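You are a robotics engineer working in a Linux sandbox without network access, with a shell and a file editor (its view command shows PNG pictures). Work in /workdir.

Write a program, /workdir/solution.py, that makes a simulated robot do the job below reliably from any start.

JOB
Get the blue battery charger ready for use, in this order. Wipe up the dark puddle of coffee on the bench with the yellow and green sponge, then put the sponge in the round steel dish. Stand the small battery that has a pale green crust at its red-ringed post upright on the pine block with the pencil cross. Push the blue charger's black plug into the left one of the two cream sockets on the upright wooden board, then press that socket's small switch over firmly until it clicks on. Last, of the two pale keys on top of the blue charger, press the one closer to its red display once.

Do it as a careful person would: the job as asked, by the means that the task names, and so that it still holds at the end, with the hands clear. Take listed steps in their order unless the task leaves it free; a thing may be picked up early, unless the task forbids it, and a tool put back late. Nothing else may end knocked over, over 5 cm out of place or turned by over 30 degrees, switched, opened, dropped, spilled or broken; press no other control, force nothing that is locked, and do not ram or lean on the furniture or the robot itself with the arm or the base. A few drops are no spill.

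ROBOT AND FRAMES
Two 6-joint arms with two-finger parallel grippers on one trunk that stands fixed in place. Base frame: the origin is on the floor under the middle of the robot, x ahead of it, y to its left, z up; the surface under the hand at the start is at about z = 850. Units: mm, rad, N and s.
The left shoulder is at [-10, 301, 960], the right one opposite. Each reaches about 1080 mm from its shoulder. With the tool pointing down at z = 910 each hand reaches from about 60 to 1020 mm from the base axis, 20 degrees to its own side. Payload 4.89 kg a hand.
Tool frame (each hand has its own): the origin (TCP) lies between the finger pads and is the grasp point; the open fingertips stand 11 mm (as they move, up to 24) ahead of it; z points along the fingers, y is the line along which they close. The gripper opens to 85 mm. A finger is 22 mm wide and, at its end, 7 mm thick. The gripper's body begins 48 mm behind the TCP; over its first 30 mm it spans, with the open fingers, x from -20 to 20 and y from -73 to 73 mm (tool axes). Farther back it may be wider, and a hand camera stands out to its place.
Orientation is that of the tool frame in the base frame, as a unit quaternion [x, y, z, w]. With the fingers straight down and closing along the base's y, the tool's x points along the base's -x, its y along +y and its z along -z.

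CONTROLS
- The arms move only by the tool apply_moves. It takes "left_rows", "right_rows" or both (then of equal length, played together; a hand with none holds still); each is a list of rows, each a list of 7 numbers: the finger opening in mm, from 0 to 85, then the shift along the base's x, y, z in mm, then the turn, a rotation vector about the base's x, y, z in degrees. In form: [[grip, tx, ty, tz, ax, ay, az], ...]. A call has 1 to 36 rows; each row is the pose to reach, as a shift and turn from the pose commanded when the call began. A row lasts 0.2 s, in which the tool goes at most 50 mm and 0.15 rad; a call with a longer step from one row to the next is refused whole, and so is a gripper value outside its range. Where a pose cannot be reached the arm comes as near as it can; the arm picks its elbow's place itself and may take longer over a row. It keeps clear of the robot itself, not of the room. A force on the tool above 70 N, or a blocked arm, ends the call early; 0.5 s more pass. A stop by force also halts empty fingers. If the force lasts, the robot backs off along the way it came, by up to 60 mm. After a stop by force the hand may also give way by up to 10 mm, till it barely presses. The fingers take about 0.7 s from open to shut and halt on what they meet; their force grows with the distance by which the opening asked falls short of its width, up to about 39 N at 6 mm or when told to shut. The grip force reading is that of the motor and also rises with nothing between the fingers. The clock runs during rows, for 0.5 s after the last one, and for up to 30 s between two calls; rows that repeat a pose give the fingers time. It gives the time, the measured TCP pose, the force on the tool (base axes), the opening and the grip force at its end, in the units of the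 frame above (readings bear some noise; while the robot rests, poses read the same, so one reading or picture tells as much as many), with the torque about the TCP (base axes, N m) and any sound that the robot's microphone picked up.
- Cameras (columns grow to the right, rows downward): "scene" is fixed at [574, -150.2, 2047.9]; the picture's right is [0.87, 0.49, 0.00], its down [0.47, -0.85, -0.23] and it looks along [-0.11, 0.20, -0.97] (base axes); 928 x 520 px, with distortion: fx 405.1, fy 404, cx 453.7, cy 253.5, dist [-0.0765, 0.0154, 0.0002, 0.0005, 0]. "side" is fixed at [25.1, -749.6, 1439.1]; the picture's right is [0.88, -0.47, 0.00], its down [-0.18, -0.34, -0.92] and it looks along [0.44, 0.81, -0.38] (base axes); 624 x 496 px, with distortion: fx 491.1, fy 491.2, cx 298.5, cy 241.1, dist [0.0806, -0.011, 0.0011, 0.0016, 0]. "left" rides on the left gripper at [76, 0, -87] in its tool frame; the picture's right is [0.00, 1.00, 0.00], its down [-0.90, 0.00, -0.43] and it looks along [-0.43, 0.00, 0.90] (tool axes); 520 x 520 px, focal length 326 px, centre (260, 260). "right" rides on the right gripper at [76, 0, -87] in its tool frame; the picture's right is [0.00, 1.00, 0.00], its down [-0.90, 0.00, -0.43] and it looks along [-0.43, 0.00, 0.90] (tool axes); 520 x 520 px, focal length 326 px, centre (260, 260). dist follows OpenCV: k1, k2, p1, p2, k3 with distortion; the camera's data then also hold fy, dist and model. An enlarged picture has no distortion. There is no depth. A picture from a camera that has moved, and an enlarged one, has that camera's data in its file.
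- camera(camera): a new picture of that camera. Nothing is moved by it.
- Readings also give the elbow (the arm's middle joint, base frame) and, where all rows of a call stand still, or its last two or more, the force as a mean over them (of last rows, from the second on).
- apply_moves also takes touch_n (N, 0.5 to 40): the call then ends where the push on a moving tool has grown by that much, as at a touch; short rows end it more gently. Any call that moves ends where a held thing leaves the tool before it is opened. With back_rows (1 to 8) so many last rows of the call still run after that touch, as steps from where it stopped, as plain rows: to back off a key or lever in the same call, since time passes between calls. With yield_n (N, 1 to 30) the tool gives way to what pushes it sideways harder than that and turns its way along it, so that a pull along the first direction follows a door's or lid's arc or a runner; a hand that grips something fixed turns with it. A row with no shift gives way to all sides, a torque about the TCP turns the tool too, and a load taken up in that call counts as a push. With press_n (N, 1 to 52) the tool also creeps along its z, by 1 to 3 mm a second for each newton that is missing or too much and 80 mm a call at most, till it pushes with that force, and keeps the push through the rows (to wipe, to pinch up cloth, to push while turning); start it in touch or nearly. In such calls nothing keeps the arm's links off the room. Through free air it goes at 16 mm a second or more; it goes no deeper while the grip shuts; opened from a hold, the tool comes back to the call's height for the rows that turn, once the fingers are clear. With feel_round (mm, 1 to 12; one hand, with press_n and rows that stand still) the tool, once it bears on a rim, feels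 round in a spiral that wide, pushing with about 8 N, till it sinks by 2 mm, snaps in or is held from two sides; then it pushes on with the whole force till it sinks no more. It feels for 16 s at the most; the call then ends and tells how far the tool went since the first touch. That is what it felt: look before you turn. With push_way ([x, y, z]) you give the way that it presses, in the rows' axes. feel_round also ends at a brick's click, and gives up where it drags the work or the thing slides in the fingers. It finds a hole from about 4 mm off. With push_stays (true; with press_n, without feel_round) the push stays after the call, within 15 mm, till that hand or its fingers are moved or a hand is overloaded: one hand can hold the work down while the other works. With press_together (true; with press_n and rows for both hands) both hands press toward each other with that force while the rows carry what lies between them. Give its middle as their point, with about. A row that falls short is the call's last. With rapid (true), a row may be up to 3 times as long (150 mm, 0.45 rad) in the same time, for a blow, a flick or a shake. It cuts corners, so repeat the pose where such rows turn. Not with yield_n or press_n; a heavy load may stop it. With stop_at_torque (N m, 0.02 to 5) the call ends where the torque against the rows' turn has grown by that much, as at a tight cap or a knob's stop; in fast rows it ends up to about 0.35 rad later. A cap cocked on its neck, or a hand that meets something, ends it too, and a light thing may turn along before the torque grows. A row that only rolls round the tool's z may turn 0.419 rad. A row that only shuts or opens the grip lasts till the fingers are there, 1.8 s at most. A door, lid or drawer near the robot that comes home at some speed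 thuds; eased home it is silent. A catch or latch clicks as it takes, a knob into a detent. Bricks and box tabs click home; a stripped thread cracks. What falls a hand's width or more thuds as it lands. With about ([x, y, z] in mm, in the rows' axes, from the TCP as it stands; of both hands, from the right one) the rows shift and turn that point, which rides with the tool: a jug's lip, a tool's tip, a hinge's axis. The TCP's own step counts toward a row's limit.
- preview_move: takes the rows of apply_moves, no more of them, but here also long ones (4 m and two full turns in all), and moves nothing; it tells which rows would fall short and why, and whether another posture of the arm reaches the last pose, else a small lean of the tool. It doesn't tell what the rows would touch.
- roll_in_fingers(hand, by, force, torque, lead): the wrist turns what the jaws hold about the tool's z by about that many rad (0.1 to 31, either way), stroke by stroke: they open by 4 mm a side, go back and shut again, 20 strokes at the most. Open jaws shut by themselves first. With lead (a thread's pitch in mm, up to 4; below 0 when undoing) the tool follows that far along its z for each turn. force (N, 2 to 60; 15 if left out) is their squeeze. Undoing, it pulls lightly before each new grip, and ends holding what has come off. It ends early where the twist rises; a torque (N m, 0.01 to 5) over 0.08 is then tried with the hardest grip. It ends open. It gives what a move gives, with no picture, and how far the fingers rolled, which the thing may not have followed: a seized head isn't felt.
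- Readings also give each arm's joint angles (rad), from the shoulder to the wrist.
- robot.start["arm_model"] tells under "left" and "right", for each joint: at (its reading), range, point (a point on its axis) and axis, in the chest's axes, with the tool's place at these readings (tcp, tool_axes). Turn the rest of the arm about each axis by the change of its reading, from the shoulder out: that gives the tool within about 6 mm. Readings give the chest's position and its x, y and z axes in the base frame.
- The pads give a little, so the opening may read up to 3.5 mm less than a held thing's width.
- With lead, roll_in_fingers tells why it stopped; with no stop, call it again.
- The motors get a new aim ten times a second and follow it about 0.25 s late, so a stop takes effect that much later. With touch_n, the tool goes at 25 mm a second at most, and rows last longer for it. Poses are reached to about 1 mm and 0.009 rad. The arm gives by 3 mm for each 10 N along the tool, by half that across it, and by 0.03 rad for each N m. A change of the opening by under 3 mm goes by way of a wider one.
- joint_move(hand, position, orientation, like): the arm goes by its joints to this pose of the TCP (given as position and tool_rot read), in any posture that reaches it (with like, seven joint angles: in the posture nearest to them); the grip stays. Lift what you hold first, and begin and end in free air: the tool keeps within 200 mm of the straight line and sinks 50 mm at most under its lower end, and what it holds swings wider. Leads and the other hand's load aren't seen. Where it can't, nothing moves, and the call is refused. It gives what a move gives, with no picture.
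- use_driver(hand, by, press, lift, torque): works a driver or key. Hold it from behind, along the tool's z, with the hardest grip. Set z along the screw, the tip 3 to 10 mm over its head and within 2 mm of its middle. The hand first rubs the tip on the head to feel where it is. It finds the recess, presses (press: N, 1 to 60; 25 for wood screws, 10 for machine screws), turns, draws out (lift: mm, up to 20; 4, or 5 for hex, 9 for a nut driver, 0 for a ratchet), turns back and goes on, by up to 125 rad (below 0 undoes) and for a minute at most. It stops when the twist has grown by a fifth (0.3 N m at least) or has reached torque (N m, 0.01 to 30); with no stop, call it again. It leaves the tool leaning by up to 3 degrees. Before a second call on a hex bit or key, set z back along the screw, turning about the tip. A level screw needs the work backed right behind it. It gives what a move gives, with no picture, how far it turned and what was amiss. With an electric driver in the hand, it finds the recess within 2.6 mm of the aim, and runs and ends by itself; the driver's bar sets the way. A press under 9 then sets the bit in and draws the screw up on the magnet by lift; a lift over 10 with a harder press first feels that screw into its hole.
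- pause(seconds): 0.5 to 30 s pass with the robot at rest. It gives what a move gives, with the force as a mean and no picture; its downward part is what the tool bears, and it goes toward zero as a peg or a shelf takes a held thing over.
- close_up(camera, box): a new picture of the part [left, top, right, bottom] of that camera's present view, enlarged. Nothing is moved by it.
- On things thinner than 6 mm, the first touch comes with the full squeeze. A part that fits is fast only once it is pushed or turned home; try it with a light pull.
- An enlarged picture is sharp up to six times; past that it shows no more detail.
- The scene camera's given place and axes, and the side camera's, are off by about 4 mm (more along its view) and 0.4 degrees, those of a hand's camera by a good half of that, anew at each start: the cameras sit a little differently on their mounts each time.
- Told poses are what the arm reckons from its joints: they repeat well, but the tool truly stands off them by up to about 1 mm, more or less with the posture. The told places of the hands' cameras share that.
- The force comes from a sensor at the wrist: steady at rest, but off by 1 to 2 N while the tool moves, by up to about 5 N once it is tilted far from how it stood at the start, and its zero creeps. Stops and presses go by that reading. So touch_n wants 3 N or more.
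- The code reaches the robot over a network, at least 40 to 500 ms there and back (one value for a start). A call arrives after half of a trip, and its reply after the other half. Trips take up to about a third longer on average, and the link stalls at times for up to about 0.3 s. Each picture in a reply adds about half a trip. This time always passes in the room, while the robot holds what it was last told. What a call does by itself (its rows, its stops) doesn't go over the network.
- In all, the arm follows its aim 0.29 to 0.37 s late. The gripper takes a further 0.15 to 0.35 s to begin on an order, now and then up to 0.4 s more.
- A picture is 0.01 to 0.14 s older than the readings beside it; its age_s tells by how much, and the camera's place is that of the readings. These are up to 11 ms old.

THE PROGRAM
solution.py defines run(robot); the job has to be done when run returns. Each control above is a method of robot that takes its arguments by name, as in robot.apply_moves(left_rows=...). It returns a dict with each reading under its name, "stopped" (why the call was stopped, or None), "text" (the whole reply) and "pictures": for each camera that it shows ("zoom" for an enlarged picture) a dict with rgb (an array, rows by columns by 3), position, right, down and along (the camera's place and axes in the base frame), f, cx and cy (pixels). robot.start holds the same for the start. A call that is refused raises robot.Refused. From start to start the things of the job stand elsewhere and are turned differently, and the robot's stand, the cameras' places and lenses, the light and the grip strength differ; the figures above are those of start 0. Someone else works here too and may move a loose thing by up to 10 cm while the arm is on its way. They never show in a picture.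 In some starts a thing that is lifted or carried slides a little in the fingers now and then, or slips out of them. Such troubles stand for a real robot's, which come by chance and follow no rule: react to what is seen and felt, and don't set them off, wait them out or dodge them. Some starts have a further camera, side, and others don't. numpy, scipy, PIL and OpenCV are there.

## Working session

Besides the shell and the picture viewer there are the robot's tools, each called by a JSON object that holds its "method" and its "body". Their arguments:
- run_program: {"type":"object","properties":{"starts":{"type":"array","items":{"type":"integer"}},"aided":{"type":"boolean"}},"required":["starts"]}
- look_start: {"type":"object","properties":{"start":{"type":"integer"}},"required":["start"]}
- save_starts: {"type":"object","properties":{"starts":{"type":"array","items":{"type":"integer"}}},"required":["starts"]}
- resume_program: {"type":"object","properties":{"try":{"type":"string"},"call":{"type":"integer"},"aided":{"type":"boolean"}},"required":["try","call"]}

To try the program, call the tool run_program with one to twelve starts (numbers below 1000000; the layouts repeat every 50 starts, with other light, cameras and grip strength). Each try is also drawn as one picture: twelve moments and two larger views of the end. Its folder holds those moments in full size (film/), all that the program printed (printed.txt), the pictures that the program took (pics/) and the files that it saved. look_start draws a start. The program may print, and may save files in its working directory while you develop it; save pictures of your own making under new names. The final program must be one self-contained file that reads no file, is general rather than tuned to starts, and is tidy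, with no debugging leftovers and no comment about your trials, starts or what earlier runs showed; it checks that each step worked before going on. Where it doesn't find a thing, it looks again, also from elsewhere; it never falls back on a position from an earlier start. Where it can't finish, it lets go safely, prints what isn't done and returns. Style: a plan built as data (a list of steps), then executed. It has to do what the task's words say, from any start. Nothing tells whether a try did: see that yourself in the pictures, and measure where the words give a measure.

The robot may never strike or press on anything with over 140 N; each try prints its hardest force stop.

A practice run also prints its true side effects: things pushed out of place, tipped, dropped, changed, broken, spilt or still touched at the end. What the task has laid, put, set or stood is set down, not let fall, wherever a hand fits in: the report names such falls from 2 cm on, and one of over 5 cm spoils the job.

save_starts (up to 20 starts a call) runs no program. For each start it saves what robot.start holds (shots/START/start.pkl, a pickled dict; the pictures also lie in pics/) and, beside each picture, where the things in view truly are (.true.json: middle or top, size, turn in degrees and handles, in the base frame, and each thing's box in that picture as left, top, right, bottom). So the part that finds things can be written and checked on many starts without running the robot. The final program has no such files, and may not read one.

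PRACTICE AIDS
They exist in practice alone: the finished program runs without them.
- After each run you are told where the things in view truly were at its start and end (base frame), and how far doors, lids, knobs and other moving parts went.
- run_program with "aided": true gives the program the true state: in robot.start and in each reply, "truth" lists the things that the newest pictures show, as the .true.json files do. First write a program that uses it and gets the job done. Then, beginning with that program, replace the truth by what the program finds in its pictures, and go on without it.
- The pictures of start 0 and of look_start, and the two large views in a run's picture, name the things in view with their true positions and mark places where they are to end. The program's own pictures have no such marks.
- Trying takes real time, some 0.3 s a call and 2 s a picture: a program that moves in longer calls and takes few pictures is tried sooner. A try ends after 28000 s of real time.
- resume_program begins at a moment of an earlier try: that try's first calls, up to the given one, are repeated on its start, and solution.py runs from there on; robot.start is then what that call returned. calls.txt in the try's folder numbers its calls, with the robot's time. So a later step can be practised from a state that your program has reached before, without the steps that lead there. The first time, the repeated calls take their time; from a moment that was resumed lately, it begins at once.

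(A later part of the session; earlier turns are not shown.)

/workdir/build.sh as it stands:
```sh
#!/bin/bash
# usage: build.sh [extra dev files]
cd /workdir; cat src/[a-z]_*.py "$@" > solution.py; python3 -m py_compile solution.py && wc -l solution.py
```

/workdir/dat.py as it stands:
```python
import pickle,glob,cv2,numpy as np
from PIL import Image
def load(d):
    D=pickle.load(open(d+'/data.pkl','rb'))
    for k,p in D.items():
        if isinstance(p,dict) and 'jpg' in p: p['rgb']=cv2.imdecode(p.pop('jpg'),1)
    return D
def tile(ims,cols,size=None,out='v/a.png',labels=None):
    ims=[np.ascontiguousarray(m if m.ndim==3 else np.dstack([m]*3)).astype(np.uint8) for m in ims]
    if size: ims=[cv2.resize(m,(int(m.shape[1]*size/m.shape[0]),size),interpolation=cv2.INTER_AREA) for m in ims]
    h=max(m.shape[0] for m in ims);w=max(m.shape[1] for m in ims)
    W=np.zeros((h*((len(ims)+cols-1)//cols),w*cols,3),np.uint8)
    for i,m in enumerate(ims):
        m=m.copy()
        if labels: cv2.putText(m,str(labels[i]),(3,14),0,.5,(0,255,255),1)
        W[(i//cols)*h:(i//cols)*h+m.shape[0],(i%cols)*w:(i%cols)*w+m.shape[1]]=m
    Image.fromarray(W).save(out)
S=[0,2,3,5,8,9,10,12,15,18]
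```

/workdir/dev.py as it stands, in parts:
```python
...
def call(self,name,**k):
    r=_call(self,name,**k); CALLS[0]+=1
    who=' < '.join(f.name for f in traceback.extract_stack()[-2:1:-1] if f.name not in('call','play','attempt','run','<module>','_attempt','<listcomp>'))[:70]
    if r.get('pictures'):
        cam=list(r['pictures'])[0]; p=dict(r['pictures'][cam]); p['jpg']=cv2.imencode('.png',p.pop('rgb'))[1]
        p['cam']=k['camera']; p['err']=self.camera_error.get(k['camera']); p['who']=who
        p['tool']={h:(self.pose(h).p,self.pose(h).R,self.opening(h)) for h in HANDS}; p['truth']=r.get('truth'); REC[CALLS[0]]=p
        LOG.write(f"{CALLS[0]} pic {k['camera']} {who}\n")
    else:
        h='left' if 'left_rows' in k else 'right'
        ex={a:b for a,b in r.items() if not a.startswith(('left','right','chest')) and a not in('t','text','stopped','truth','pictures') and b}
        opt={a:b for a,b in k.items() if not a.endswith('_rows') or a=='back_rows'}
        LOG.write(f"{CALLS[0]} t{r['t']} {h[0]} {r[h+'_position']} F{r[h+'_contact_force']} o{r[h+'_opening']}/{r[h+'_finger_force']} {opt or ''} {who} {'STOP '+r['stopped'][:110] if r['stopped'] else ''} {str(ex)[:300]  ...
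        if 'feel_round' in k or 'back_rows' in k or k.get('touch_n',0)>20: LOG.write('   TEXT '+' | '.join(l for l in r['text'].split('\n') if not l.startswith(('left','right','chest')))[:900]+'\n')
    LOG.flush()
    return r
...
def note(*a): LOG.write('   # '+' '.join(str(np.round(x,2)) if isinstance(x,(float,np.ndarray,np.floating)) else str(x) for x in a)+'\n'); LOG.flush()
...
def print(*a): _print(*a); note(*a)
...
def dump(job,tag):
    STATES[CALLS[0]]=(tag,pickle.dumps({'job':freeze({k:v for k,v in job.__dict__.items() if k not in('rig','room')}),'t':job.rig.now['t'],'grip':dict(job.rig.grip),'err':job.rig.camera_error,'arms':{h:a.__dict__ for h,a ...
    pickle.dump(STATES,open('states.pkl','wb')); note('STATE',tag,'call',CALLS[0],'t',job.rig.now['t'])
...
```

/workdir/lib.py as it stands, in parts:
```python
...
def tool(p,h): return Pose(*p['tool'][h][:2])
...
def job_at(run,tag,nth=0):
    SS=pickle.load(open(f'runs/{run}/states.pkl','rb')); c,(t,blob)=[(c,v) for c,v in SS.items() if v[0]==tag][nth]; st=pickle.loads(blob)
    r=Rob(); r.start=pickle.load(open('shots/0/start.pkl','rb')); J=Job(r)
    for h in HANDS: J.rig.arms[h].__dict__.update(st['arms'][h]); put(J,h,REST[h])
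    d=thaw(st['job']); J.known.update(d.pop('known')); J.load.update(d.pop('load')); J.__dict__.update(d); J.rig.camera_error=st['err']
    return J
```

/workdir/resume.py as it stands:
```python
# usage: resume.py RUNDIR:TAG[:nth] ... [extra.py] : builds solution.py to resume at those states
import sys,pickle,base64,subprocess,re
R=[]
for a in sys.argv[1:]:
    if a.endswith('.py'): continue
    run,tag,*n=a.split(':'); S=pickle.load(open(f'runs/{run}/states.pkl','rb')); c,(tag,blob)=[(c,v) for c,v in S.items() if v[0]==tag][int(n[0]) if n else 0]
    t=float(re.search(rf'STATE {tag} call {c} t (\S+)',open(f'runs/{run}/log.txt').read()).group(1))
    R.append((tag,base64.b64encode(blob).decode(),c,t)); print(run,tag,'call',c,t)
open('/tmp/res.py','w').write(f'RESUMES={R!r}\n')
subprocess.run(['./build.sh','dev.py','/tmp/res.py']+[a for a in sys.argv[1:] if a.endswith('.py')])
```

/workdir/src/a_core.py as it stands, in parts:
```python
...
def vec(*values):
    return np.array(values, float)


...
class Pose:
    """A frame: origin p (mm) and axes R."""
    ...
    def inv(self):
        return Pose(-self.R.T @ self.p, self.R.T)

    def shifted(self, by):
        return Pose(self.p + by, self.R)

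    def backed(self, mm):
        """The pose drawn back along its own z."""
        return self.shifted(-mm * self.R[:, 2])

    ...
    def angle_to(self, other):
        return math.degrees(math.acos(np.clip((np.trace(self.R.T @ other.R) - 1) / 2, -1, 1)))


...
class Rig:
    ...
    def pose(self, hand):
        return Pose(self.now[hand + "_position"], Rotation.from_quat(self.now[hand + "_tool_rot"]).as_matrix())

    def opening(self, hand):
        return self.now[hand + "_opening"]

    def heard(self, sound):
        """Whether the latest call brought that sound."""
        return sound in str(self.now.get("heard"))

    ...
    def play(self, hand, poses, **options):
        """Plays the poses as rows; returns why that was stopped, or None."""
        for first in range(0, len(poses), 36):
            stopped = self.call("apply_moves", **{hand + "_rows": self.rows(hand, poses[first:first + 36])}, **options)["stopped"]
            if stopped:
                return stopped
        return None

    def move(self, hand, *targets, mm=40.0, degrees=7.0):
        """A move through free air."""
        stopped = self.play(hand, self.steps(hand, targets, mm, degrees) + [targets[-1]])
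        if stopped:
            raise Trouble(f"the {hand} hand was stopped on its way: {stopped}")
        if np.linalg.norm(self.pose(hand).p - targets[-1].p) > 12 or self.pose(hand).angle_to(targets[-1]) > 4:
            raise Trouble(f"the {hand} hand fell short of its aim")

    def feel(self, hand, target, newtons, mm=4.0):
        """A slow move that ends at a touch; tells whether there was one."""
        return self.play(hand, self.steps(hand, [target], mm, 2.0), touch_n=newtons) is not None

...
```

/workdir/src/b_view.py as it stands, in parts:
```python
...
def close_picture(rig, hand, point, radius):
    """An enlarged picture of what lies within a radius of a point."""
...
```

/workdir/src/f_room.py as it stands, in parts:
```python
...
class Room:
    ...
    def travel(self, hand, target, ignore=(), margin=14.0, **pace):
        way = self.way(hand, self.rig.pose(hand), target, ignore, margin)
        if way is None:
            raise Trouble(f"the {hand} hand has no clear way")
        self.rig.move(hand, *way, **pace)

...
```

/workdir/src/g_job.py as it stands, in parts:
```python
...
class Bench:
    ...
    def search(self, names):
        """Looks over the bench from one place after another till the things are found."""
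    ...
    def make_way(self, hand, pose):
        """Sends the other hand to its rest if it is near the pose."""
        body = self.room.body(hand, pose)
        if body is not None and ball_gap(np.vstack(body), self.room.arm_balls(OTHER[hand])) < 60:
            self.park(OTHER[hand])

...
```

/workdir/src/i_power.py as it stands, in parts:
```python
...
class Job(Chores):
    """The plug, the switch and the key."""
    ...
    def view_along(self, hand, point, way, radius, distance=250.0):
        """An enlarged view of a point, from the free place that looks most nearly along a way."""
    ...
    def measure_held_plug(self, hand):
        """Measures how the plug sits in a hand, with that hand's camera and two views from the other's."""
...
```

```bash
cd /workdir; for s in 1 12; do echo == $s; sed -n '/STATE take_plug/,/STATE switch_on/p' runs/009_start$s/log.txt | grep -v " pic \|view_along\|set_grip < recover" | sed 's/< g < plug_in//; s/the commanded pose.*//; s/np.float64//g' | cut -c1-215; done
```

```text
== 1
   # STATE take_plug call 76 t 212.6
77 t217.3 r [501.8, -102.7, 1120.2] F[0.5, -0.4, 0.8] o84.7/0.1  move < travel_to_any < measure_lying_plug < take_plug   
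   # fit 0.83 [0.9  0.75 0.66] [482.2  -76.08 867.57] z [-0.02 -0.02 -1.  ] x [-0.4   0.92 -0.01] vs first guess 178.29 [  0.75  -1.39 -25.62] off [0.59 0.46 0.75]
85 t237.1 r [507.4, -127.5, 952.0] F[-1.0, -0.1, -0.4] o84.7/0.1  move < travel < grasp_plug < take_plug   
87 t240.3 r [507.4, -127.5, 952.0] F[-1.1, -0.3, -0.5] o54.0/0.2  set_grip < grasp_plug < take_plug   
88 t242.7 r [497.5, -107.3, 924.0] F[-0.1, 0.1, -0.6] o54.0/0.1  move < grasp_plug < take_plug   
89 t246.2 r [486.3, -85.7, 894.5] F[-0.7, 0.3, -0.2] o54.0/0.0 {'touch_n': 6.0} feel < grasp_plug < take_plug   
90 t248.6 r [486.5, -85.8, 894.6] F[-0.6, 0.6, -0.1] o35.1/32.6  set_grip < close_on < grasp_plug < take_plug   
91 t252.3 r [486.4, -85.5, 1029.4] F[-0.4, 0.1, -1.3] o35.1/32.4  move < rise < take_plug   
   # STATE insert_plug call 91 t 252.3
92 t258.7 r [523.9, -299.6, 997.5] F[-1.1, -0.4, 0.1] o35.1/32.4  move < travel < insert_plug   
   # fit 0.77 [0.77 0.84 0.67] [ 553.46 -299.01  986.73] z [ 1.   -0.01 -0.01] x [-0.01 -0.   -1.  ] vs first guess 0.98 [2.65 0.24 0.03] off [1.7  2.63 0.23]
98 t271.2 r [555.6, -300.5, 997.3] F[-1.5, -0.3, -0.4] o35.1/33.0  move < insert_plug   
99 t273.8 r [581.6, -300.9, 996.3] F[-1.9, 0.6, -0.6] o35.1/33.2  move < insert_plug   
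100 t286.2 r [584.9, -293.2, 997.6] F[-8.6, 2.5, -1.2] o35.1/32.6 {'press_n': 30.0, 'push_way': [1, 0, 0], 'feel_round': 4.0} insert_plug   {'the right tool went since the first touch': [-0.8, 7.4, 1.4]}
   TEXT t: 286.2 | the right tool went since the first touch: [-0.8, 7.4, 1.4]
101 t289.3 r [523.9, -301.9, 996.8] F[-0.9, -0.5, 0.1] o35.1/33.2  move < insert_plug   
   # Trying to push the plug into the left socket: the pins did not find the slots.
102 t291.3 r [523.9, -301.9, 996.8] F[-0.7, -0.3, 0.1] o35.1/33.1 {'seconds': 1.0} recover  
   # STATE insert_plug call 103 t 293.1
104 t298.4 l [359.6, 439.3, 1259.8] F[0.5, -0.5, -0.7] o85.1/0.0  move < travel < park < make_way < insert_plug   
105 t299.9 r [521.2, -300.7, 996.8] F[-0.2, -0.6, -0.1] o35.1/33.2  move < travel < insert_plug   
   # fit 0.77 [0.76 0.81 0.76] [ 547.73 -299.78  984.58] z [ 0.96  0.01 -0.29] x [-0.29  0.02 -0.96] vs first guess 17.19 [-3.21  0.02 -1.97] off [1.02 0.72 0.13]
111 t315.8 l [360.4, 439.6, 1260.0] F[-0.1, -0.1, -0.6] o85.1/0.1  move < travel < park < make_way < insert_plug   
112 t318.4 r [521.1, -300.4, 990.9] F[-1.6, -0.3, -0.1] o35.1/32.7  move < travel < insert_plug   
   # fit 0.79 [0.81 0.78 0.73] [ 549.86 -299.67  986.59] z [ 1.   -0.01 -0.02] x [-0.02 -0.   -1.  ] vs first guess 1.35 [-0.2   0.14 -0.4 ] off [1.22 0.53 0.2 ]
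118 t330.9 r [556.7, -300.3, 990.0] F[-1.7, 0.2, -0.4] o35.1/32.6  move < insert_plug   
119 t333.4 r [582.1, -300.8, 990.5] F[-1.3, 0.3, -0.6] o35.1/32.8  move < insert_plug   
120 t340.1 r [593.6, -301.1, 991.6] F[-5.3, 2.4, -0.6] o35.1/32.7 {'press_n': 30.0, 'push_way': [1, 0, 0], 'feel_round': 4.0} insert_plug  STOP stopped in row 3 (right hand): it sank and bears again, or is held from
   TEXT t: 340.1 | the right tool went since the first touch: [10.1, -0.3, 1.5] | stopped in row 3 (right hand): it sank and bears again, or is held from two sides; 
121 t343.5 r [522.5, -300.8, 990.2] F[-0.6, -0.7, 0.1] o35.1/32.7  move < insert_plug   
   # Trying to push the plug into the left socket: the pins did not find the slots.
122 t345.6 r [522.5, -300.8, 990.1] F[-0.9, -0.7, 0.1] o35.1/32.5 {'seconds': 1.0} recover  
   # STATE insert_plug call 123 t 347.2
124 t348.7 r [521.5, -301.0, 990.2] F[-1.3, -0.3, -0.5] o35.1/33.0  move < travel < insert_plug   
   # fit 0.77 [0.78 0.71 0.78] [ 549.85 -299.79  985.64] z [ 0.99  0.01 -0.11] x [-0.11  0.   -0.99] vs first guess 6.74 [-0.49  0.06 -0.95] off [0.99 1.06 0.17]
130 t358.9 r [557.2, -299.6, 988.3] F[-2.1, 0.1, -0.1] o35.1/32.8  move < insert_plug   
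131 t361.5 r [582.6, -300.5, 987.5] F[-1.0, 0.5, -0.6] o35.1/33.3  move < insert_plug   
132 t367.6 r [599.5, -299.6, 987.4] F[-4.6, -1.1, -0.3] o35.1/33.1 {'press_n': 30.0, 'push_way': [1, 0, 0], 'feel_round': 4.0} insert_plug  STOP stopped in row 3 (right hand): it sank and bears again, or is held fro
   TEXT t: 367.6 | the right tool went since the first touch: [16.6, 0.8, -0.5] | heard: snap | stopped in row 3 (right hand): it sank and bears again, or is held from two sides; 
133 t370.2 r [599.5, -299.5, 987.4] F[-2.2, 0.2, -0.1] o53.6/0.1  set_grip < release < insert_plug   
134 t373.1 r [532.9, -298.6, 1005.0] F[-1.3, 1.0, 0.0] o53.6/0.0  move < insert_plug   
135 t375.2 r [533.0, -298.5, 1005.0] F[-1.1, 0.6, 0.0] o85.1/0.1  set_grip < insert_plug   
   # STATE switch_on call 136 t 375.2
== 12
   # STATE take_plug call 63 t 143.8
64 t147.5 r [570.1, -10.7, 1119.5] F[0.1, 0.0, -0.4] o85.2/0.1  move < travel_to_any < measure_lying_plug < take_plug   
   # fit 0.76 [0.79 0.8  0.58] [563.54  -7.82 869.58] z [-0.35  0.42 -0.84] x [-0.94 -0.15  0.32] vs first guess 150.75 [ -9.25   2.45 -20.93] off [0.9  0.37 0.92]
72 t165.2 r [339.6, -419.5, 1260.0] F[0.3, 0.1, -0.6] o85.2/0.1  move < travel < park < take_plug   
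73 t171.5 l [549.9, -12.8, 979.9] F[0.8, -0.2, -0.1] o85.2/0.0  move < travel < grasp_plug < take_plug   
75 t173.8 l [549.9, -12.7, 980.0] F[1.0, -0.3, 0.9] o32.1/0.0  set_grip < grasp_plug < take_plug   
76 t175.7 l [543.6, -17.7, 945.6] F[1.2, -0.5, 0.7] o32.1/0.2  move < grasp_plug < take_plug   
77 t178.8 l [538.6, -19.0, 907.2] F[0.9, -0.6, 0.8] o32.1/0.0 {'touch_n': 6.0} feel < grasp_plug < take_plug   
78 t180.7 l [538.6, -19.0, 907.3] F[0.8, -0.5, 0.8] o12.9/23.5  set_grip < close_on < grasp_plug < take_plug   
79 t184.0 l [537.7, -19.2, 1042.3] F[1.1, -0.4, -0.6] o12.9/24.2  move < rise < take_plug   
   # STATE hand_over call 79 t 184.0
80 t192.1 l [575.6, -21.8, 1031.3] F[0.3, 0.6, 0.5] o12.9/23.7  move < travel < hand_over   
81 t196.6 l [594.8, -23.1, 1025.1] F[0.3, 0.3, 0.4] o13.2/23.7  move < travel < hand_over   
   # fit 0.72 [0.77 0.56 0.69] [ 595.35  -66.7  1011.66] z [ 0.4  -0.32 -0.86] x [ 0.03  0.94 -0.34] vs first guess 4.05 [-0.79 -1.39  0.17] off [0.7  0.47 0.17]
87 t212.2 r [560.2, -94.7, 1104.6] F[-0.7, 0.9, 0.2] o84.9/0.0  move < travel < grasp_plug < hand_over   
89 t214.2 r [560.2, -94.6, 1104.5] F[-0.4, 0.9, 0.8] o54.0/0.0  set_grip < grasp_plug < hand_over   
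90 t216.1 r [572.0, -82.0, 1071.1] F[-0.6, 0.5, 0.9] o54.0/0.0  move < grasp_plug < hand_over   
91 t219.2 r [585.5, -68.5, 1038.9] F[-0.3, 0.7, 0.5] o54.0/0.1 {'touch_n': 6.0} feel < grasp_plug < hand_over   
92 t221.2 r [585.3, -68.6, 1038.9] F[-1.5, 0.5, 0.8] o34.5/24.1  set_grip < close_on < grasp_plug < hand_over   
93 t223.1 l [594.8, -23.1, 1025.1] F[1.7, 0.2, 1.2] o32.1/0.1  set_grip < release < plug_in  
94 t225.8 l [610.8, 22.0, 1101.9] F[1.5, 0.2, 0.5] o32.1/0.1  move < plug_in  
95 t227.7 l [610.8, 21.9, 1101.9] F[0.9, 0.3, 0.7] o85.2/0.0  set_grip < plug_in  
96 t231.8 l [359.4, 439.8, 1260.0] F[0.6, -0.6, -0.4] o85.2/0.0  move < travel < park < plug_in  
   # STATE insert_plug call 96 t 231.8
97 t237.2 r [573.2, -299.3, 997.7] F[-1.1, 0.8, -1.4] o34.5/24.2  move < travel < insert_plug   
   # fit 0.78 [0.78 0.84 0.68] [ 603.97 -299.94  984.87] z [ 1.   -0.02 -0.01] x [-0.01  0.01 -1.  ] vs first guess 1.42 [ 3.91 -0.05 -1.75] off [5.05 4.38 0.16]
103 t246.8 r [604.3, -299.1, 999.5] F[-2.9, 0.5, -0.7] o34.5/23.7  move < insert_plug   
104 t248.9 r [629.9, -300.0, 998.8] F[-2.8, 0.2, -0.3] o34.5/24.0  move < insert_plug   
105 t259.8 r [647.9, -297.2, 1001.9] F[-2.5, -0.1, -0.6] o34.8/23.9 {'press_n': 30.0, 'push_way': [1, 0, 0], 'feel_round': 4.0} insert_plug  STOP stopped in row 3 (right hand): it sank and bears again, or is held fr
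   TEXT t: 259.8 | the right tool went since the first touch: [10.2, 2.9, 2.8] | stopped in row 3 (right hand): it sank and bears again, or is held from two sides; 
106 t277.1 r [648.0, -297.5, 1001.6] F[-10.7, 1.6, -0.8] o34.8/24.1 {'press_n': 42.0, 'push_way': [1, 0, 0], 'feel_round': 4.0} insert_plug   {'the right tool went since the first touch': [0.0, -0.2, -0.2]}
   TEXT t: 277.1 | the right tool went since the first touch: [0.0, -0.2, -0.2]
107 t279.2 r [647.9, -297.6, 1001.8] F[-1.3, 0.0, -0.6] o54.9/0.1  set_grip < release < insert_plug   
108 t281.8 r [604.0, -298.2, 1054.6] F[-0.6, 0.0, -0.6] o54.9/0.1  move < insert_plug   
109 t283.4 r [603.9, -298.2, 1054.7] F[-0.7, 0.1, -0.2] o85.2/0.1  set_grip < insert_plug   
110 t285.8 r [589.1, -300.2, 1001.6] F[-1.3, 0.3, -0.5] o85.2/0.1  move < travel < push_plug_home < plug_in  
111 t288.1 r [589.1, -300.2, 1001.6] F[-0.8, 0.4, -0.5] o0.0/14.5  set_grip < push_plug_home < plug_in  
112 t290.0 r [613.4, -299.4, 1000.8] F[-1.3, 0.4, -0.8] o0.0/14.9  move < push_plug_home < plug_in  
113 t294.8 r [648.3, -300.7, 1002.4] F[-1.3, 0.6, -1.2] o0.0/13.7 {'touch_n': 32.0} feel < push_plug_home < plug_in  
   TEXT t: 294.8
114 t296.9 r [590.3, -299.9, 1001.6] F[-0.8, 0.7, -0.2] o0.0/14.7  move < push_plug_home < plug_in  
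115 t299.2 r [590.3, -299.9, 1001.7] F[-0.9, 0.6, -0.7] o85.2/0.0  set_grip < push_plug_home < plug_in  
   # Trying to push the plug into the left socket: the plug did not stay in the socket.
116 t300.7 r [590.3, -299.9, 1001.7] F[-0.9, 0.6, -0.5] o85.2/0.0 {'seconds': 1.0} recover  
   # STATE take_plug call 118 t 303.4
119 t308.3 l [359.8, 439.5, 1259.9] F[0.9, -0.6, 0.7] o85.2/0.0  move < travel < park < take_plug   
120 t311.4 r [676.4, -297.8, 1120.4] F[-0.3, -0.1, 0.1] o85.2/0.2  move < travel_to_any < measure_lying_plug < take_plug   
   # fit 0.12 [0.1  0.18 0.12] [ 569.97 -512.24  904.33] z [ 0.12 -0.93 -0.35] x [-0.71  0.17 -0.69] vs first guess 115.34 [  6.86 -18.72  -1.66] off [0.86 0.17 1.23]
   # fit 0.09 [0.05 0.2  0.12] [ 561.85 -499.49  910.67] z [-0.49 -0.08  0.87] x [-0.86  0.17 -0.47] vs first guess 16.31 [-0.15 -8.38  5.16] off [1.73 1.48 1.2 ]
134 t342.0 r [560.3, -90.1, 1120.3] F[-0.5, -0.4, 0.0] o85.2/0.1  move < travel_to_any < measure_lying_plug < take_plug   
   # fit 0.73 [0.72 0.84 0.6 ] [ 483.83 -214.71  867.3 ] z [ 0.62 -0.77  0.15] x [0.65 0.61 0.45] vs first guess 84.03 [ 11.92 -10.01 -14.21] off [1.02 1.1  2.95]
142 t358.8 r [339.9, -419.7, 1260.0] F[0.0, 0.3, 0.7] o85.2/0.0  move < travel < park < take_plug   
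143 t363.7 l [496.4, -197.0, 970.2] F[0.1, -0.8, 0.5] o85.2/0.1  move < travel < grasp_plug < take_plug   
145 t366.0 l [496.3, -197.0, 970.3] F[0.0, -0.7, -0.1] o31.5/0.0  set_grip < grasp_plug < take_plug   
146 t367.9 l [495.7, -192.0, 933.2] F[-0.3, -0.8, 0.4] o31.5/0.1  move < grasp_plug < take_plug   
147 t371.0 l [496.2, -188.3, 894.6] F[0.7, -0.8, 0.6] o31.5/0.0 {'touch_n': 6.0} feel < grasp_plug < take_plug   
148 t372.9 l [496.3, -188.2, 894.5] F[0.4, -0.5, 0.8] o12.9/23.7  set_grip < close_on < grasp_plug < take_plug   
149 t376.2 l [496.5, -188.1, 1029.4] F[0.8, 0.2, -1.3] o12.9/24.0  move < rise < take_plug   
   # STATE hand_over call 149 t 376.2
150 t380.8 l [594.9, -24.0, 1014.2] F[1.7, -2.7, 1.6] o12.9/23.5  move < travel < hand_over   
   # fit 0.63 [0.69 0.47 0.62] [ 596.33  -64.66 1013.23] z [ 0.87 -0.19 -0.46] x [ 0.03  0.94 -0.33] vs first guess 2.03 [0.95 0.88 1.2 ] off [1.73 1.   0.09]
156 t395.1 r [521.7, -104.4, 1072.3] F[-1.0, 1.2, 0.1] o85.2/0.0  move < travel < grasp_plug < hand_over   
158 t397.3 r [521.7, -104.5, 1072.2] F[-0.5, 1.3, 0.5] o54.0/0.0  set_grip < grasp_plug < hand_over   
159 t399.2 r [546.3, -85.1, 1049.6] F[-1.2, 1.2, 0.9] o54.0/0.1  move < grasp_plug < hand_over   
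160 t402.3 r [572.9, -68.1, 1029.7] F[-1.0, 1.5, 0.1] o54.0/0.1 {'touch_n': 6.0} feel < grasp_plug < hand_over   
161 t404.0 r [572.8, -68.4, 1029.6] F[-1.1, 0.7, 0.8] o34.8/23.7  set_grip < close_on < grasp_plug < hand_over   
162 t406.0 l [594.9, -23.9, 1014.3] F[2.5, -2.8, 1.5] o32.1/0.2  set_grip < release < plug_in  
163 t408.5 l [655.1, 25.5, 1059.7] F[2.2, -2.0, 1.8] o32.1/0.1  move < plug_in  
164 t410.6 l [655.1, 25.5, 1059.7] F[2.0, -2.4, 1.7] o85.2/0.1  set_grip < plug_in  
165 t415.1 l [359.3, 439.5, 1260.3] F[0.3, -0.8, 0.5] o85.2/0.2  move < travel < park < plug_in  
   # STATE insert_plug call 165 t 415.1
166 t419.7 r [573.3, -299.1, 997.8] F[-1.7, 1.0, -0.3] o34.8/23.7  move < travel < insert_plug   
   # fit 0.79 [0.79 0.82 0.73] [ 604.27 -299.97  986.41] z [ 1.   -0.01 -0.02] x [-0.02 -0.03 -1.  ] vs first guess 2.03 [ 4.14 -0.37 -0.2 ] off [5.08 4.04 0.14]
172 t429.4 r [604.3, -300.0, 996.9] F[-2.8, 0.2, -0.5] o34.8/23.0  move < insert_plug   
173 t431.5 r [629.2, -300.1, 997.7] F[-3.5, -0.2, 0.0] o34.5/22.7  move < insert_plug   
174 t451.6 r [642.6, -298.8, 1002.2] F[-7.1, 2.4, -0.9] o34.5/23.2 {'press_n': 30.0, 'push_way': [1, 0, 0], 'feel_round': 4.0} insert_plug   {'the right tool went since the first touch': [3.2, 1.1, 3.9]}
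   TEXT t: 451.6 | the right tool went since the first touch: [3.2, 1.1, 3.9]
175 t468.5 r [643.0, -299.8, 1002.6] F[-8.2, 2.3, -0.3] o34.5/22.8 {'press_n': 42.0, 'push_way': [1, 0, 0], 'feel_round': 4.0} insert_plug   {'the right tool went since the first touch': [0.4, -1.0, 0.1]}
   TEXT t: 468.5 | the right tool went since the first touch: [0.4, -1.0, 0.1]
176 t470.6 r [642.8, -299.9, 1002.6] F[-1.1, -0.1, 0.4] o54.3/0.0  set_grip < release < insert_plug   {'heard': 'thud'}
177 t473.1 r [593.0, -302.3, 1049.6] F[-0.8, 0.4, -0.7] o54.3/0.0  move < insert_plug   
178 t475.1 r [593.0, -302.3, 1049.6] F[-1.1, 0.2, -0.7] o85.2/0.0  set_grip < insert_plug   
179 t476.4 r [589.4, -300.5, 1001.4] F[-0.7, 0.4, -0.1] o85.2/0.1  move < travel < push_plug_home < plug_in  
180 t478.5 r [589.6, -300.5, 1001.6] F[-1.0, 0.7, -0.4] o0.0/19.2  set_grip < push_plug_home < plug_in  
181 t480.4 r [612.4, -300.3, 1001.7] F[-1.4, 0.5, -1.1] o0.0/19.2  move < push_plug_home < plug_in  
182 t485.3 r [649.1, -299.2, 1002.1] F[-1.5, 0.6, -0.6] o0.0/19.3 {'touch_n': 32.0} feel < push_plug_home < plug_in  
   TEXT t: 485.3
183 t487.4 r [589.3, -301.0, 1001.5] F[-1.5, 0.6, -0.6] o0.0/19.5  move < push_plug_home < plug_in  
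184 t489.8 r [589.4, -301.0, 1001.6] F[-1.1, 0.5, -0.1] o85.2/0.2  set_grip < push_plug_home < plug_in  
   # Trying to push the plug into the left socket: the plug did not stay in the socket.
185 t491.3 r [589.4, -301.0, 1001.6] F[-1.2, 0.5, -0.4] o85.2/0.1 {'seconds': 1.0} recover  
   # STATE take_plug call 187 t 493.9
188 t498.9 l [360.2, 439.9, 1259.7] F[0.7, -0.1, 0.0] o85.2/0.1  move < travel < park < take_plug   
189 t502.1 r [673.6, -299.8, 1120.2] F[-0.3, 0.4, 0.1] o84.9/0.0  move < travel_to_any < measure_lying_plug < take_plug   
   # fit 0.11 [0.07 0.18 0.21] [ 566.6  -511.08  909.6 ] z [-0.48 -0.83  0.3 ] x [-0.73  0.18 -0.66] vs first guess 62.65 [  3.2  -17.17   3.62] off [0.91 0.58 0.35]
   # fit 0.65 [0.64 0.67 0.66] [ 523.67 -238.66  867.99] z [ 0.96 -0.22  0.14] x [0.14 0.89 0.44] vs first guess 79.57 [ 12.78   0.79 -12.78] off [0.86 0.64 2.06]
203 t533.9 r [340.0, -419.8, 1260.0] F[0.6, 0.1, 0.3] o84.9/0.1  move < travel < park < take_plug   
204 t539.1 l [500.6, -212.8, 970.6] F[-0.5, 0.5, 0.7] o85.2/0.1  move < travel < grasp_plug < take_plug   
206 t541.5 l [500.7, -212.7, 970.6] F[-0.3, 0.6, 0.3] o32.4/0.0  set_grip < grasp_plug < take_plug   
207 t543.4 l [505.3, -211.4, 933.0] F[-0.1, 0.0, 0.2] o32.4/0.0  move < grasp_plug < take_plug   
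208 t546.5 l [511.6, -208.7, 895.8] F[-0.7, 0.5, 1.0] o32.4/0.0 {'touch_n': 6.0} feel < grasp_plug < take_plug   
209 t548.5 l [511.6, -208.7, 895.8] F[-0.5, 0.3, 0.8] o12.9/24.6  set_grip < close_on < grasp_plug < take_plug   
210 t551.8 l [511.4, -207.9, 1030.5] F[0.1, 0.1, -0.9] o12.9/23.7  move < rise < take_plug   
   # STATE hand_over call 210 t 551.8
211 t555.8 l [592.0, -22.6, 1017.4] F[1.2, -1.6, 0.6] o12.9/23.6  move < travel < hand_over   
   # fit 0.6 [0.69 0.35 0.54] [ 596.2   -64.2  1012.56] z [ 0.86 -0.17 -0.48] x [ 0.    0.94 -0.33] vs first guess 1.39 [ 1.21  1.31 -0.02] off [1.24 0.58 0.29]
217 t569.7 r [523.1, -106.0, 1072.3] F[-0.8, 1.0, 0.8] o84.9/0.1  move < travel < grasp_plug < hand_over   
219 t571.6 r [523.1, -106.0, 1072.2] F[-0.5, 1.3, 0.7] o54.0/0.0  set_grip < grasp_plug < hand_over   
220 t573.5 r [547.4, -86.3, 1050.2] F[-1.1, 1.3, 0.4] o54.0/0.1  move < grasp_plug < hand_over   
221 t576.6 r [572.6, -68.8, 1028.3] F[-1.0, 1.1, 0.4] o54.0/0.1 {'touch_n': 6.0} feel < grasp_plug < hand_over   
222 t578.5 r [572.5, -68.8, 1028.3] F[-1.2, 0.9, 1.0] o34.8/22.8  set_grip < close_on < grasp_plug < hand_over   
223 t580.2 l [591.7, -22.8, 1017.1] F[-0.6, -2.0, 2.2] o31.2/0.0  set_grip < release < plug_in  
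224 t582.7 l [634.2, 31.2, 1075.7] F[1.1, -1.4, 0.9] o32.1/0.0  move < plug_in  
225 t584.8 l [634.2, 31.3, 1075.7] F[2.0, -1.2, 1.1] o85.2/0.1  set_grip < plug_in  
226 t589.2 l [359.9, 439.5, 1260.1] F[0.4, -0.5, 0.2] o85.2/0.1  move < travel < park < plug_in  
   # STATE insert_plug call 226 t 589.2
227 t593.7 r [573.9, -299.9, 997.3] F[-1.4, 0.4, 0.3] o33.6/20.2  move < travel < insert_plug   
   # fit 0.74 [0.73 0.82 0.67] [ 607.7  -300.54  983.12] z [ 1. -0. -0.] x [-0.    0.02 -1.  ] vs first guess 1.02 [ 6.87 -0.86 -3.57] off [5.17 4.77 0.18]
233 t603.4 r [601.7, -299.5, 1001.2] F[-1.2, 0.0, -0.3] o33.6/20.0  move < insert_plug   
234 t605.5 r [626.7, -299.4, 1000.7] F[-1.6, 0.6, 0.1] o33.6/20.2  move < insert_plug   
235 t614.1 r [644.8, -300.3, 1000.7] F[-5.2, -0.4, 1.1] o33.6/20.6 {'press_n': 30.0, 'push_way': [1, 0, 0], 'feel_round': 4.0} insert_plug  STOP stopped in row 3 (right hand): it sank and bears again, or is held fro
   TEXT t: 614.1 | the right tool went since the first touch: [12.6, -0.9, -0.2] | stopped in row 3 (right hand): it sank and bears again, or is held from two sides; 
236 t628.7 r [658.7, -299.8, 1005.3] F[-5.3, 0.7, 1.5] o34.8/23.5 {'press_n': 42.0, 'push_way': [1, 0, 0], 'feel_round': 4.0} insert_plug  STOP stopped in row 3 (right hand): it sank and bears again, or is held from
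   TEXT t: 628.7 | the right tool went since the first touch: [13.8, 0.4, 4.4] | heard: snap | stopped in row 3 (right hand): it sank and bears again, or is held from two sides; 
237 t630.8 r [658.6, -299.9, 1005.3] F[-0.8, -0.8, 0.0] o53.7/0.1  set_grip < release < insert_plug   
238 t633.4 r [616.9, -300.5, 1059.3] F[-0.6, 0.4, -0.1] o53.7/0.2  move < insert_plug   
239 t635.3 r [615.9, -300.0, 1059.6] F[-0.8, -0.1, 0.0] o85.2/0.1  set_grip < insert_plug   
   # STATE switch_on call 240 t 635.3
```

```bash
cd /workdir; cat > /tmp/t.py <<'E'
exec(open('lib.py').read())
import re,sys
for run in sys.argv[1:]:
    D=load('runs/'+run); L=open(f'runs/{run}/log.txt').read().split('\n'); J=job_at(run,'switch_on'); so=J.known['sockets']
    print('==',run,so.p.round(2))
    for i,l in enumerate(L):
        if "'feel_round'" in l:
            c=int(l.split()[0]); k=max(int(x[3:]) for x in D if isinstance(x,str) and int(x[3:])<c); F=D['fit%d'%k]; T=tool(D[k],'right'); inside=T.inv()@Pose(F['p'],F['R'])
            prev=[x for x in L[:i] if x[:1].isdigit()][-1]; pp=np.array(eval(re.search(r'\[.*?\]',prev).group(0)))
            g=inside.inv(); want=so.backed(19.7)@g
            print(c,'grasp lean %.0f spin %.0f'%(np.degrees(np.arctan2(g.R[0,2],g.R[2,2])),np.degrees(np.arcsin(g.R[1,2]))),'tcp',g.p.round(1),'miss',(pp-want.p).round(1),re.search(r'F\[.*?\] o\S+',prev).group(0),re.search(r'touch: \[.*?\]',L[i+1]).group(0) if 'touch:' in L[i+1] else '','SNAP' if 'snap' in L[i+1] else '','dt %.1f'%(float(l.split()[1][1:])-float(prev.split()[1][1:])))
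E
python3 /tmp/t.py 009_start{0,1,2,4,5,9,10,12,15,18}; sed -n '/STATE switch_on/,/STATE press_key/p' runs/009_start2/log.txt | cut -c1-200; tail -30 runs/009_start2/log.txt | head -0;  grep -B12 "STATE switch_on" runs/009_start2/log.txt | cut -c1-250
```

```text
== 009_start0 [ 629.64 -300.64  986.54]
118 grasp lean 45 spin -22 tcp [-10.9   6.4 -26.4] miss [-0.3 -0.   0.4] F[0.0, -0.3, -1.1] o35.2/38.7 touch: [13.1, 1.5, 0.2]  dt 6.0
119 grasp lean 45 spin -22 tcp [-10.9   6.4 -26.4] miss [15.5  2.   0.3] F[-4.4, -4.5, -0.9] o35.2/39.3 touch: [4.5, -0.7, 1.2] SNAP dt 9.5
== 009_start1 [ 630.6  -299.58  986.53]
100 grasp lean 40 spin 0 tcp [-10.2  -0.9 -29.6] miss [ 0.3 -0.5 -0.5] F[-1.9, 0.6, -0.6] o35.1/33.2 touch: [-0.8, 7.4, 1.4]  dt 12.4
120 grasp lean 21 spin 1 tcp [ -3.6  -1.2 -28.6] miss [-0.2 -0.   0.4] F[-1.3, 0.3, -0.6] o35.1/32.8 touch: [10.1, -0.3, 1.5]  dt 6.7
132 grasp lean 15 spin -0 tcp [ -1.3  -0.9 -28.7] miss [ 0.4 -0.  -0.3] F[-1.0, 0.5, -0.6] o35.1/33.3 touch: [16.6, 0.8, -0.5] SNAP dt 6.1
== 009_start2 [ 631.27 -249.85  985.73]
87 grasp lean 40 spin 1 tcp [-12.2  -0.4 -29.4] miss [-0.2  0.  -0.8] F[-2.0, -0.3, 0.1] o34.6/41.2 touch: [12.7, -0.5, 2.6]  dt 7.4
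88 grasp lean 40 spin 1 tcp [-12.2  -0.4 -29.4] miss [17.4 -0.7  2.2] F[-7.4, -0.7, -1.2] o34.6/40.7 touch: [3.1, 0.1, 0.3]  dt 9.2
== 009_start4 [ 681.51 -250.24  986.22]
103 grasp lean 40 spin 2 tcp [-15.4  -1.3 -33.9] miss [-0.1  0.5  0.4] F[1.3, 2.5, 0.1] o33.7/20.9 touch: [23.6, 0.8, 2.7] SNAP dt 8.4
== 009_start5 [ 631.18 -200.18  987.31]
103 grasp lean 40 spin -1 tcp [-11.2   0.2 -28.8] miss [-0.6  0.1  0.1] F[-0.1, -0.9, 0.9] o35.6/32.0 touch: [0.0, 10.5, 1.6]  dt 7.6
116 grasp lean 37 spin -2 tcp [-13.6   1.1 -32.4] miss [ 0.1  0.6 -0.2] F[0.5, -1.3, 1.1] o34.1/25.9 touch: [17.6, 0.3, 0.2] SNAP dt 8.9
== 009_start9 [ 631.85 -299.87  986.68]
88 grasp lean 40 spin 1 tcp [-10.8   0.1 -30.4] miss [-0.2 -0.5  0.5] F[-1.0, -1.1, -1.7] o34.8/42.2 touch: [16.9, 0.7, 0.6] SNAP dt 6.1
== 009_start10 [ 630.44 -299.39  985.06]
88 grasp lean 35 spin -19 tcp [ -9.9   5.3 -30.3] miss [-0.7  0.4  0.4] F[0.6, -3.5, -0.5] o35.3/31.9 touch: [5.8, 2.2, 4.8]  dt 14.1
106 grasp lean 27 spin -15 tcp [ -6.7   3.6 -28.1] miss [-0.7  0.1 -0. ] F[0.9, -3.3, -0.6] o34.7/31.8 touch: [12.0, 0.5, 1.4] SNAP dt 6.4
== 009_start12 [ 680.45 -300.05  986.77]
105 grasp lean 40 spin 0 tcp [-12.6   0.3 -30.9] miss [ 0.1 -0.3 -0.6] F[-2.8, 0.2, -0.3] o34.5/24.0 touch: [10.2, 2.9, 2.8]  dt 10.9
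106 grasp lean 40 spin 0 tcp [-12.6   0.3 -30.9] miss [18.1  2.5  2.5] F[-2.5, -0.1, -0.6] o34.8/23.9 touch: [0.0, -0.2, -0.2]  dt 17.3
174 grasp lean 39 spin 1 tcp [-11.    0.2 -31.3] miss [-0.3 -0.2 -0. ] F[-3.5, -0.2, 0.0] o34.5/22.7 touch: [3.2, 1.1, 3.9]  dt 20.1
175 grasp lean 39 spin 1 tcp [-11.    0.2 -31.3] miss [13.1  1.1  4.5] F[-7.1, 2.4, -0.9] o34.5/23.2 touch: [0.4, -1.0, 0.1]  dt 16.9
235 grasp lean 40 spin -0 tcp [-14.1   0.7 -33.8] miss [-0.2 -0.  -0.2] F[-1.6, 0.6, 0.1] o33.6/20.2 touch: [12.6, -0.9, -0.2]  dt 8.6
236 grasp lean 40 spin -0 tcp [-14.1   0.7 -33.8] miss [17.9 -0.9 -0.2] F[-5.2, -0.4, 1.1] o33.6/20.6 touch: [13.8, 0.4, 4.4] SNAP dt 14.6
== 009_start15 [ 629.11 -199.46  987.17]
103 grasp lean 39 spin -0 tcp [-11.2  -0.3 -28.6] miss [-0.5 -0.2  0. ] F[0.2, -0.7, 0.8] o34.8/32.6 touch: [0.0, 10.0, -2.2]  dt 11.9
116 grasp lean 39 spin -0 tcp [-11.   -0.3 -28.5] miss [-0.1 -0.3 -0.1] F[0.3, -0.4, 2.2] o34.8/32.0 touch: [0.0, 9.2, 1.7]  dt 7.9
129 grasp lean 38 spin -1 tcp [-10.9  -0.2 -28.4] miss [-0.4  0.3 -0. ] F[0.7, -1.5, 1.3] o34.8/31.8 touch: [13.0, -0.7, 1.3]  dt 11.4
130 grasp lean 38 spin -1 tcp [-10.9  -0.2 -28.4] miss [17.3 -0.2  1.2] F[-3.3, -1.7, 3.6] o34.8/32.4 touch: [5.8, 0.0, 1.7] SNAP dt 10.2
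== 009_start18 [ 629.7  -199.11  985.52]
118 grasp lean 40 spin 0 tcp [-10.2  -1.6 -28.7] miss [-1.2  0.4 -0.2] F[-0.7, 2.3, 0.8] o35.6/22.5 touch: [17.5, 0.6, 0.4] SNAP dt 6.5
   # STATE switch_on call 98 t 260.8
99 t266.4 l [359.7, 439.8, 1260.0] F[-0.3, 0.1, -0.4] o85.1/0.0  move < travel < park < switch_on  
100 t269.2 r [578.3, -219.6, 1109.0] F[-1.1, -0.4, 0.0] o84.8/0.1  move < travel < switch_on  
101 t271.9 r [578.3, -219.6, 1109.0] F[-1.4, -0.1, -0.2] o0.0/33.3  set_grip < switch_on  
102 t274.7 r [608.6, -220.0, 1045.4] F[-0.9, 0.1, 1.0] o0.0/32.8  move < switch_on  
103 t278.3 r [607.2, -242.1, 1046.4] F[-1.8, 3.2, 0.4] o0.0/33.2 {'touch_n': 25.0} feel < switch_on STOP stopped in row 13 (right hand): the force on the tool changed by as much as was asked; the comm
   TEXT t: 278.3 | heard: click | stopped in row 13 (right hand): the force on the tool changed by as much as was asked; the commanded pose now lies on the row's line, as far along as the tool got
104 t280.0 r [608.7, -228.4, 1045.5] F[-0.9, -0.2, 0.6] o0.0/32.7  move < switch_on  
105 t282.4 r [579.2, -228.0, 1109.8] F[-1.0, 0.0, 0.2] o0.0/33.2  move < switch_on  
106 t285.1 r [578.7, -228.1, 1109.5] F[-1.1, -0.6, 0.4] o85.1/0.0  set_grip < switch_on  
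107 t288.5 r [340.4, -419.7, 1260.3] F[-0.4, 0.3, 0.0] o85.1/0.0  move < travel < park < switch_on  
108 t293.0 l [841.1, 275.5, 1071.6] F[-0.2, -0.1, -0.5] o85.1/0.1  move < travel_to_any < read_charger < switch_on  
109 pic left close_picture < read_charger < switch_on
110 t298.3 l [360.4, 440.1, 1260.2] F[-0.1, -0.1, -0.3] o85.1/0.0  move < travel < park < switch_on  
111 t302.0 r [540.2, -249.6, 1000.6] F[-3.1, -0.2, 0.1] o85.1/0.1  move < travel < push_plug_home < switch_on  
112 t304.6 r [540.2, -249.6, 1000.5] F[-2.8, -0.2, 0.0] o0.0/22.4  set_grip < push_plug_home < switch_on  
113 t306.9 r [563.4, -250.4, 1000.3] F[-2.9, -0.5, -0.1] o0.0/22.9  move < push_plug_home < switch_on  
114 t311.2 r [580.7, -250.1, 1002.7] F[-5.9, -0.9, 2.7] o0.0/30.6 {'touch_n': 32.0} feel < push_plug_home < switch_on STOP stopped in row 17 (right hand): the force on the tool changed by as much as w
   TEXT t: 311.2 | heard: snap | stopped in row 17 (right hand): the force on the tool changed by as much as was asked; the commanded pose now lies on the row's line, as far along as the tool got
115 t313.5 r [540.8, -249.7, 998.4] F[-2.1, -0.1, 0.1] o0.0/22.6  move < push_plug_home < switch_on  
116 t316.1 r [540.9, -249.8, 998.5] F[-2.4, 0.1, 0.5] o85.1/0.0  set_grip < push_plug_home < switch_on  
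   # Trying to switch the socket on: the charger's display stays dark.
117 t318.0 r [540.9, -249.8, 998.5] F[-2.2, -0.1, 0.2] o85.1/0.1 {'seconds': 1.0} recover  
118 t319.7 l [360.5, 440.1, 1260.2] F[-0.5, 0.2, -0.3] o85.1/0.0  set_grip < recover  
119 t321.3 r [540.9, -249.8, 998.5] F[-2.8, -0.2, 0.4] o85.1/0.1  set_grip < recover  
120 t324.0 r [578.2, -220.3, 1109.6] F[-1.4, -0.4, 0.0] o85.1/0.0  move < travel < switch_on  
121 t326.6 r [578.1, -220.4, 1109.7] F[-1.1, 0.2, 0.3] o0.0/33.2  set_grip < switch_on  
122 t329.5 r [608.7, -218.8, 1045.5] F[-1.3, -0.2, 0.4] o0.0/32.6  move < switch_on  
123 t333.2 r [607.6, -241.6, 1046.2] F[-1.6, 4.6, 0.3] o0.0/32.8 {'touch_n': 25.0} feel < switch_on STOP stopped in row 14 (right hand): the force on the tool changed by as much as was asked; the comm
   TEXT t: 333.2 | stopped in row 14 (right hand): the force on the tool changed by as much as was asked; the commanded pose now lies on the row's line, as far along as the tool got
124 t334.8 r [609.3, -228.6, 1045.2] F[-1.5, -0.7, 0.2] o0.0/32.3  move < switch_on  
125 t337.3 r [578.4, -228.2, 1109.8] F[-1.5, 0.0, -0.1] o0.0/32.9  move < switch_on  
126 t339.7 r [578.5, -228.2, 1109.6] F[-1.5, 0.2, 0.1] o85.1/0.0  set_grip < switch_on  
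127 t343.2 r [339.7, -419.6, 1260.2] F[0.0, 0.4, 0.3] o85.1/0.2  move < travel < park < switch_on  
128 t347.7 l [841.3, 275.4, 1071.6] F[-0.2, 0.2, -0.7] o85.1/0.1  move < travel_to_any < read_charger < switch_on  
129 pic left close_picture < read_charger < switch_on
   # STATE press_key call 129 t 347.7
   TEXT t: 237.1 | the right tool went since the first touch: [3.1, 0.1, 0.3] | stopped in row 3 (right hand): it sank and bears again, or is held from two sides; the commanded pose is now the measured one
89 t239.4 r [601.7, -250.9, 1000.5] F[-1.4, -0.2, 0.2] o54.8/0.1  set_grip < release < insert_plug < g < plug_in  
90 t242.2 r [552.0, -251.7, 1049.6] F[-2.0, -0.1, -0.5] o54.8/0.0  move < insert_plug < g < plug_in  
91 t244.5 r [552.1, -251.7, 1049.7] F[-1.9, -0.1, 0.1] o85.1/0.2  set_grip < insert_plug < g < plug_in  
92 t246.7 r [540.2, -250.1, 1000.7] F[-2.7, -0.3, -0.1] o85.1/0.1  move < travel < push_plug_home < plug_in  
93 t249.6 r [540.2, -250.1, 1000.6] F[-2.8, -0.5, 0.4] o0.0/24.9  set_grip < push_plug_home < plug_in  
94 t251.8 r [563.9, -249.4, 1000.3] F[-3.5, -0.2, 0.0] o0.0/25.5  move < push_plug_home < plug_in  
95 t256.1 r [580.5, -249.6, 1002.9] F[-6.3, -0.7, 1.7] o0.0/30.6 {'touch_n': 32.0} feel < push_plug_home < plug_in STOP stopped in row 17 (right hand): the force on the tool changed by as much as was asked; the commanded pose now  {'stopped in row 17
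   TEXT t: 256.1 | stopped in row 17 (right hand): the force on the tool changed by as much as was asked; the commanded pose now lies on the row's line, as far along as the tool got
96 t258.3 r [540.9, -250.7, 999.2] F[-1.9, -0.6, 0.0] o0.0/25.3  move < push_plug_home < plug_in  
97 t260.8 r [541.0, -250.8, 999.2] F[-2.1, -0.2, 0.0] o84.8/0.0  set_grip < push_plug_home < plug_in  
98 pic right close_picture < plug_shift < plug_in
   # STATE switch_on call 98 t 260.8
```

```bash
cd /workdir; python3 - <<'E'
s=open('dev.py').read()
s=s.replace("F{r[h+'_contact_force']} o{","F{r[h+'_contact_force']} T{r[h+'_wrist_torque']} o{")
open('dev.py','w').write(s)
E
cat > exp1.py <<'E'

def exp_insert(self):
    socket = self.known["sockets"]; rig=self.rig
    stage = socket.backed(80) @ self.held["right"][1].inv()
    self.make_way("right", stage); self.room.travel("right", stage, mm=20, degrees=5)
    self.measure_held_plug("right")
    grasp = self.held["right"][1].inv()
    def shots():
        rig.move("right", socket.backed(44) @ grasp, mm=12, degrees=3)
        for way in ((0.45,-1,-0.2),(1,-0.9,-0.2),(0.6,-0.7,-0.8)):
            self.view_along("left", socket(vec(0,0,-32)), vec(*way), 62)
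        close_picture(rig,"right",socket(vec(0,0,-44)),55)
    shots()
    def at(): return socket.inv()((rig.pose("right") @ grasp.inv()).p)
    res={}
    for dz in (0,-0.9,0.9,-1.8,1.8,-2.7):
        row=[]
        for dy in (-1.8,-0.9,0,0.9,1.8):
            base=socket.shifted(vec(0,dy,dz))
            rig.move("right", base.backed(21) @ grasp, mm=5)
            rig.play("right",[base.backed(20) @ grasp]*2)
            a=at()
            t=rig.feel("right", base.backed(11.5) @ grasp, 4.0, mm=1.0)
            b=at(); res[dy,dz]=b[2]+16.7
            row.append(f"({a[1]:+.1f},{-a[0]:+.1f})>({b[1]:+.1f},{-b[0]:+.1f}) d{b[2]+16.7:+.1f}{'T' if t else ' '}")
            rig.move("right", rig.pose("right").shifted(vec(-9,0,0)), mm=3)
        note('PROBE',dz,' | '.join(row))
    shots()
    good=[k for k,v in res.items() if v>max(res.values())-1.0]; dy,dz=np.mean(good,0); note('PROBE best',dy,dz)
    base=socket.shifted(vec(0,dy,dz))
    rig.move("right", base.backed(21) @ grasp, mm=5)
    for k in range(26):
        d=min(at()[2]+2.0,4)
        rig.play("right",[base.backed(-d) @ grasp]*2)
        b=at(); F=np.array(rig.now['right_contact_force'])
        note('PUSH',f"d{b[2]+16.7:+.1f} y{b[1]-dy:+.1f} z{-b[0]-dz:+.1f}",F,rig.now['right_wrist_torque'],rig.opening('right'),rig.now.get('heard'),rig.pose('right').angle_to(base@grasp))
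        if rig.heard('snap') or F[0]<-48: break
    self.view_along("left", socket(vec(0,0,-12)), vec(0.1,-1,-0.3), 50)
    close_picture(rig,"right",socket(vec(0,0,-12)),55)
    pickle.dump(REC,open('data.pkl','wb')); raise SystemExit
Job.insert_plug=exp_insert
E
python3 resume.py 009_start1:insert_plug 009_start5:insert_plug 009_start15:insert_plug 009_start12:insert_plug 009_start10:insert_plug exp1.py
```

```text
2076 solution.py
009_start1 insert_plug call 91 252.3
009_start5 insert_plug call 94 221.7
009_start15 insert_plug call 94 255.3
009_start12 insert_plug call 96 231.8
009_start10 insert_plug call 79 202.8
```

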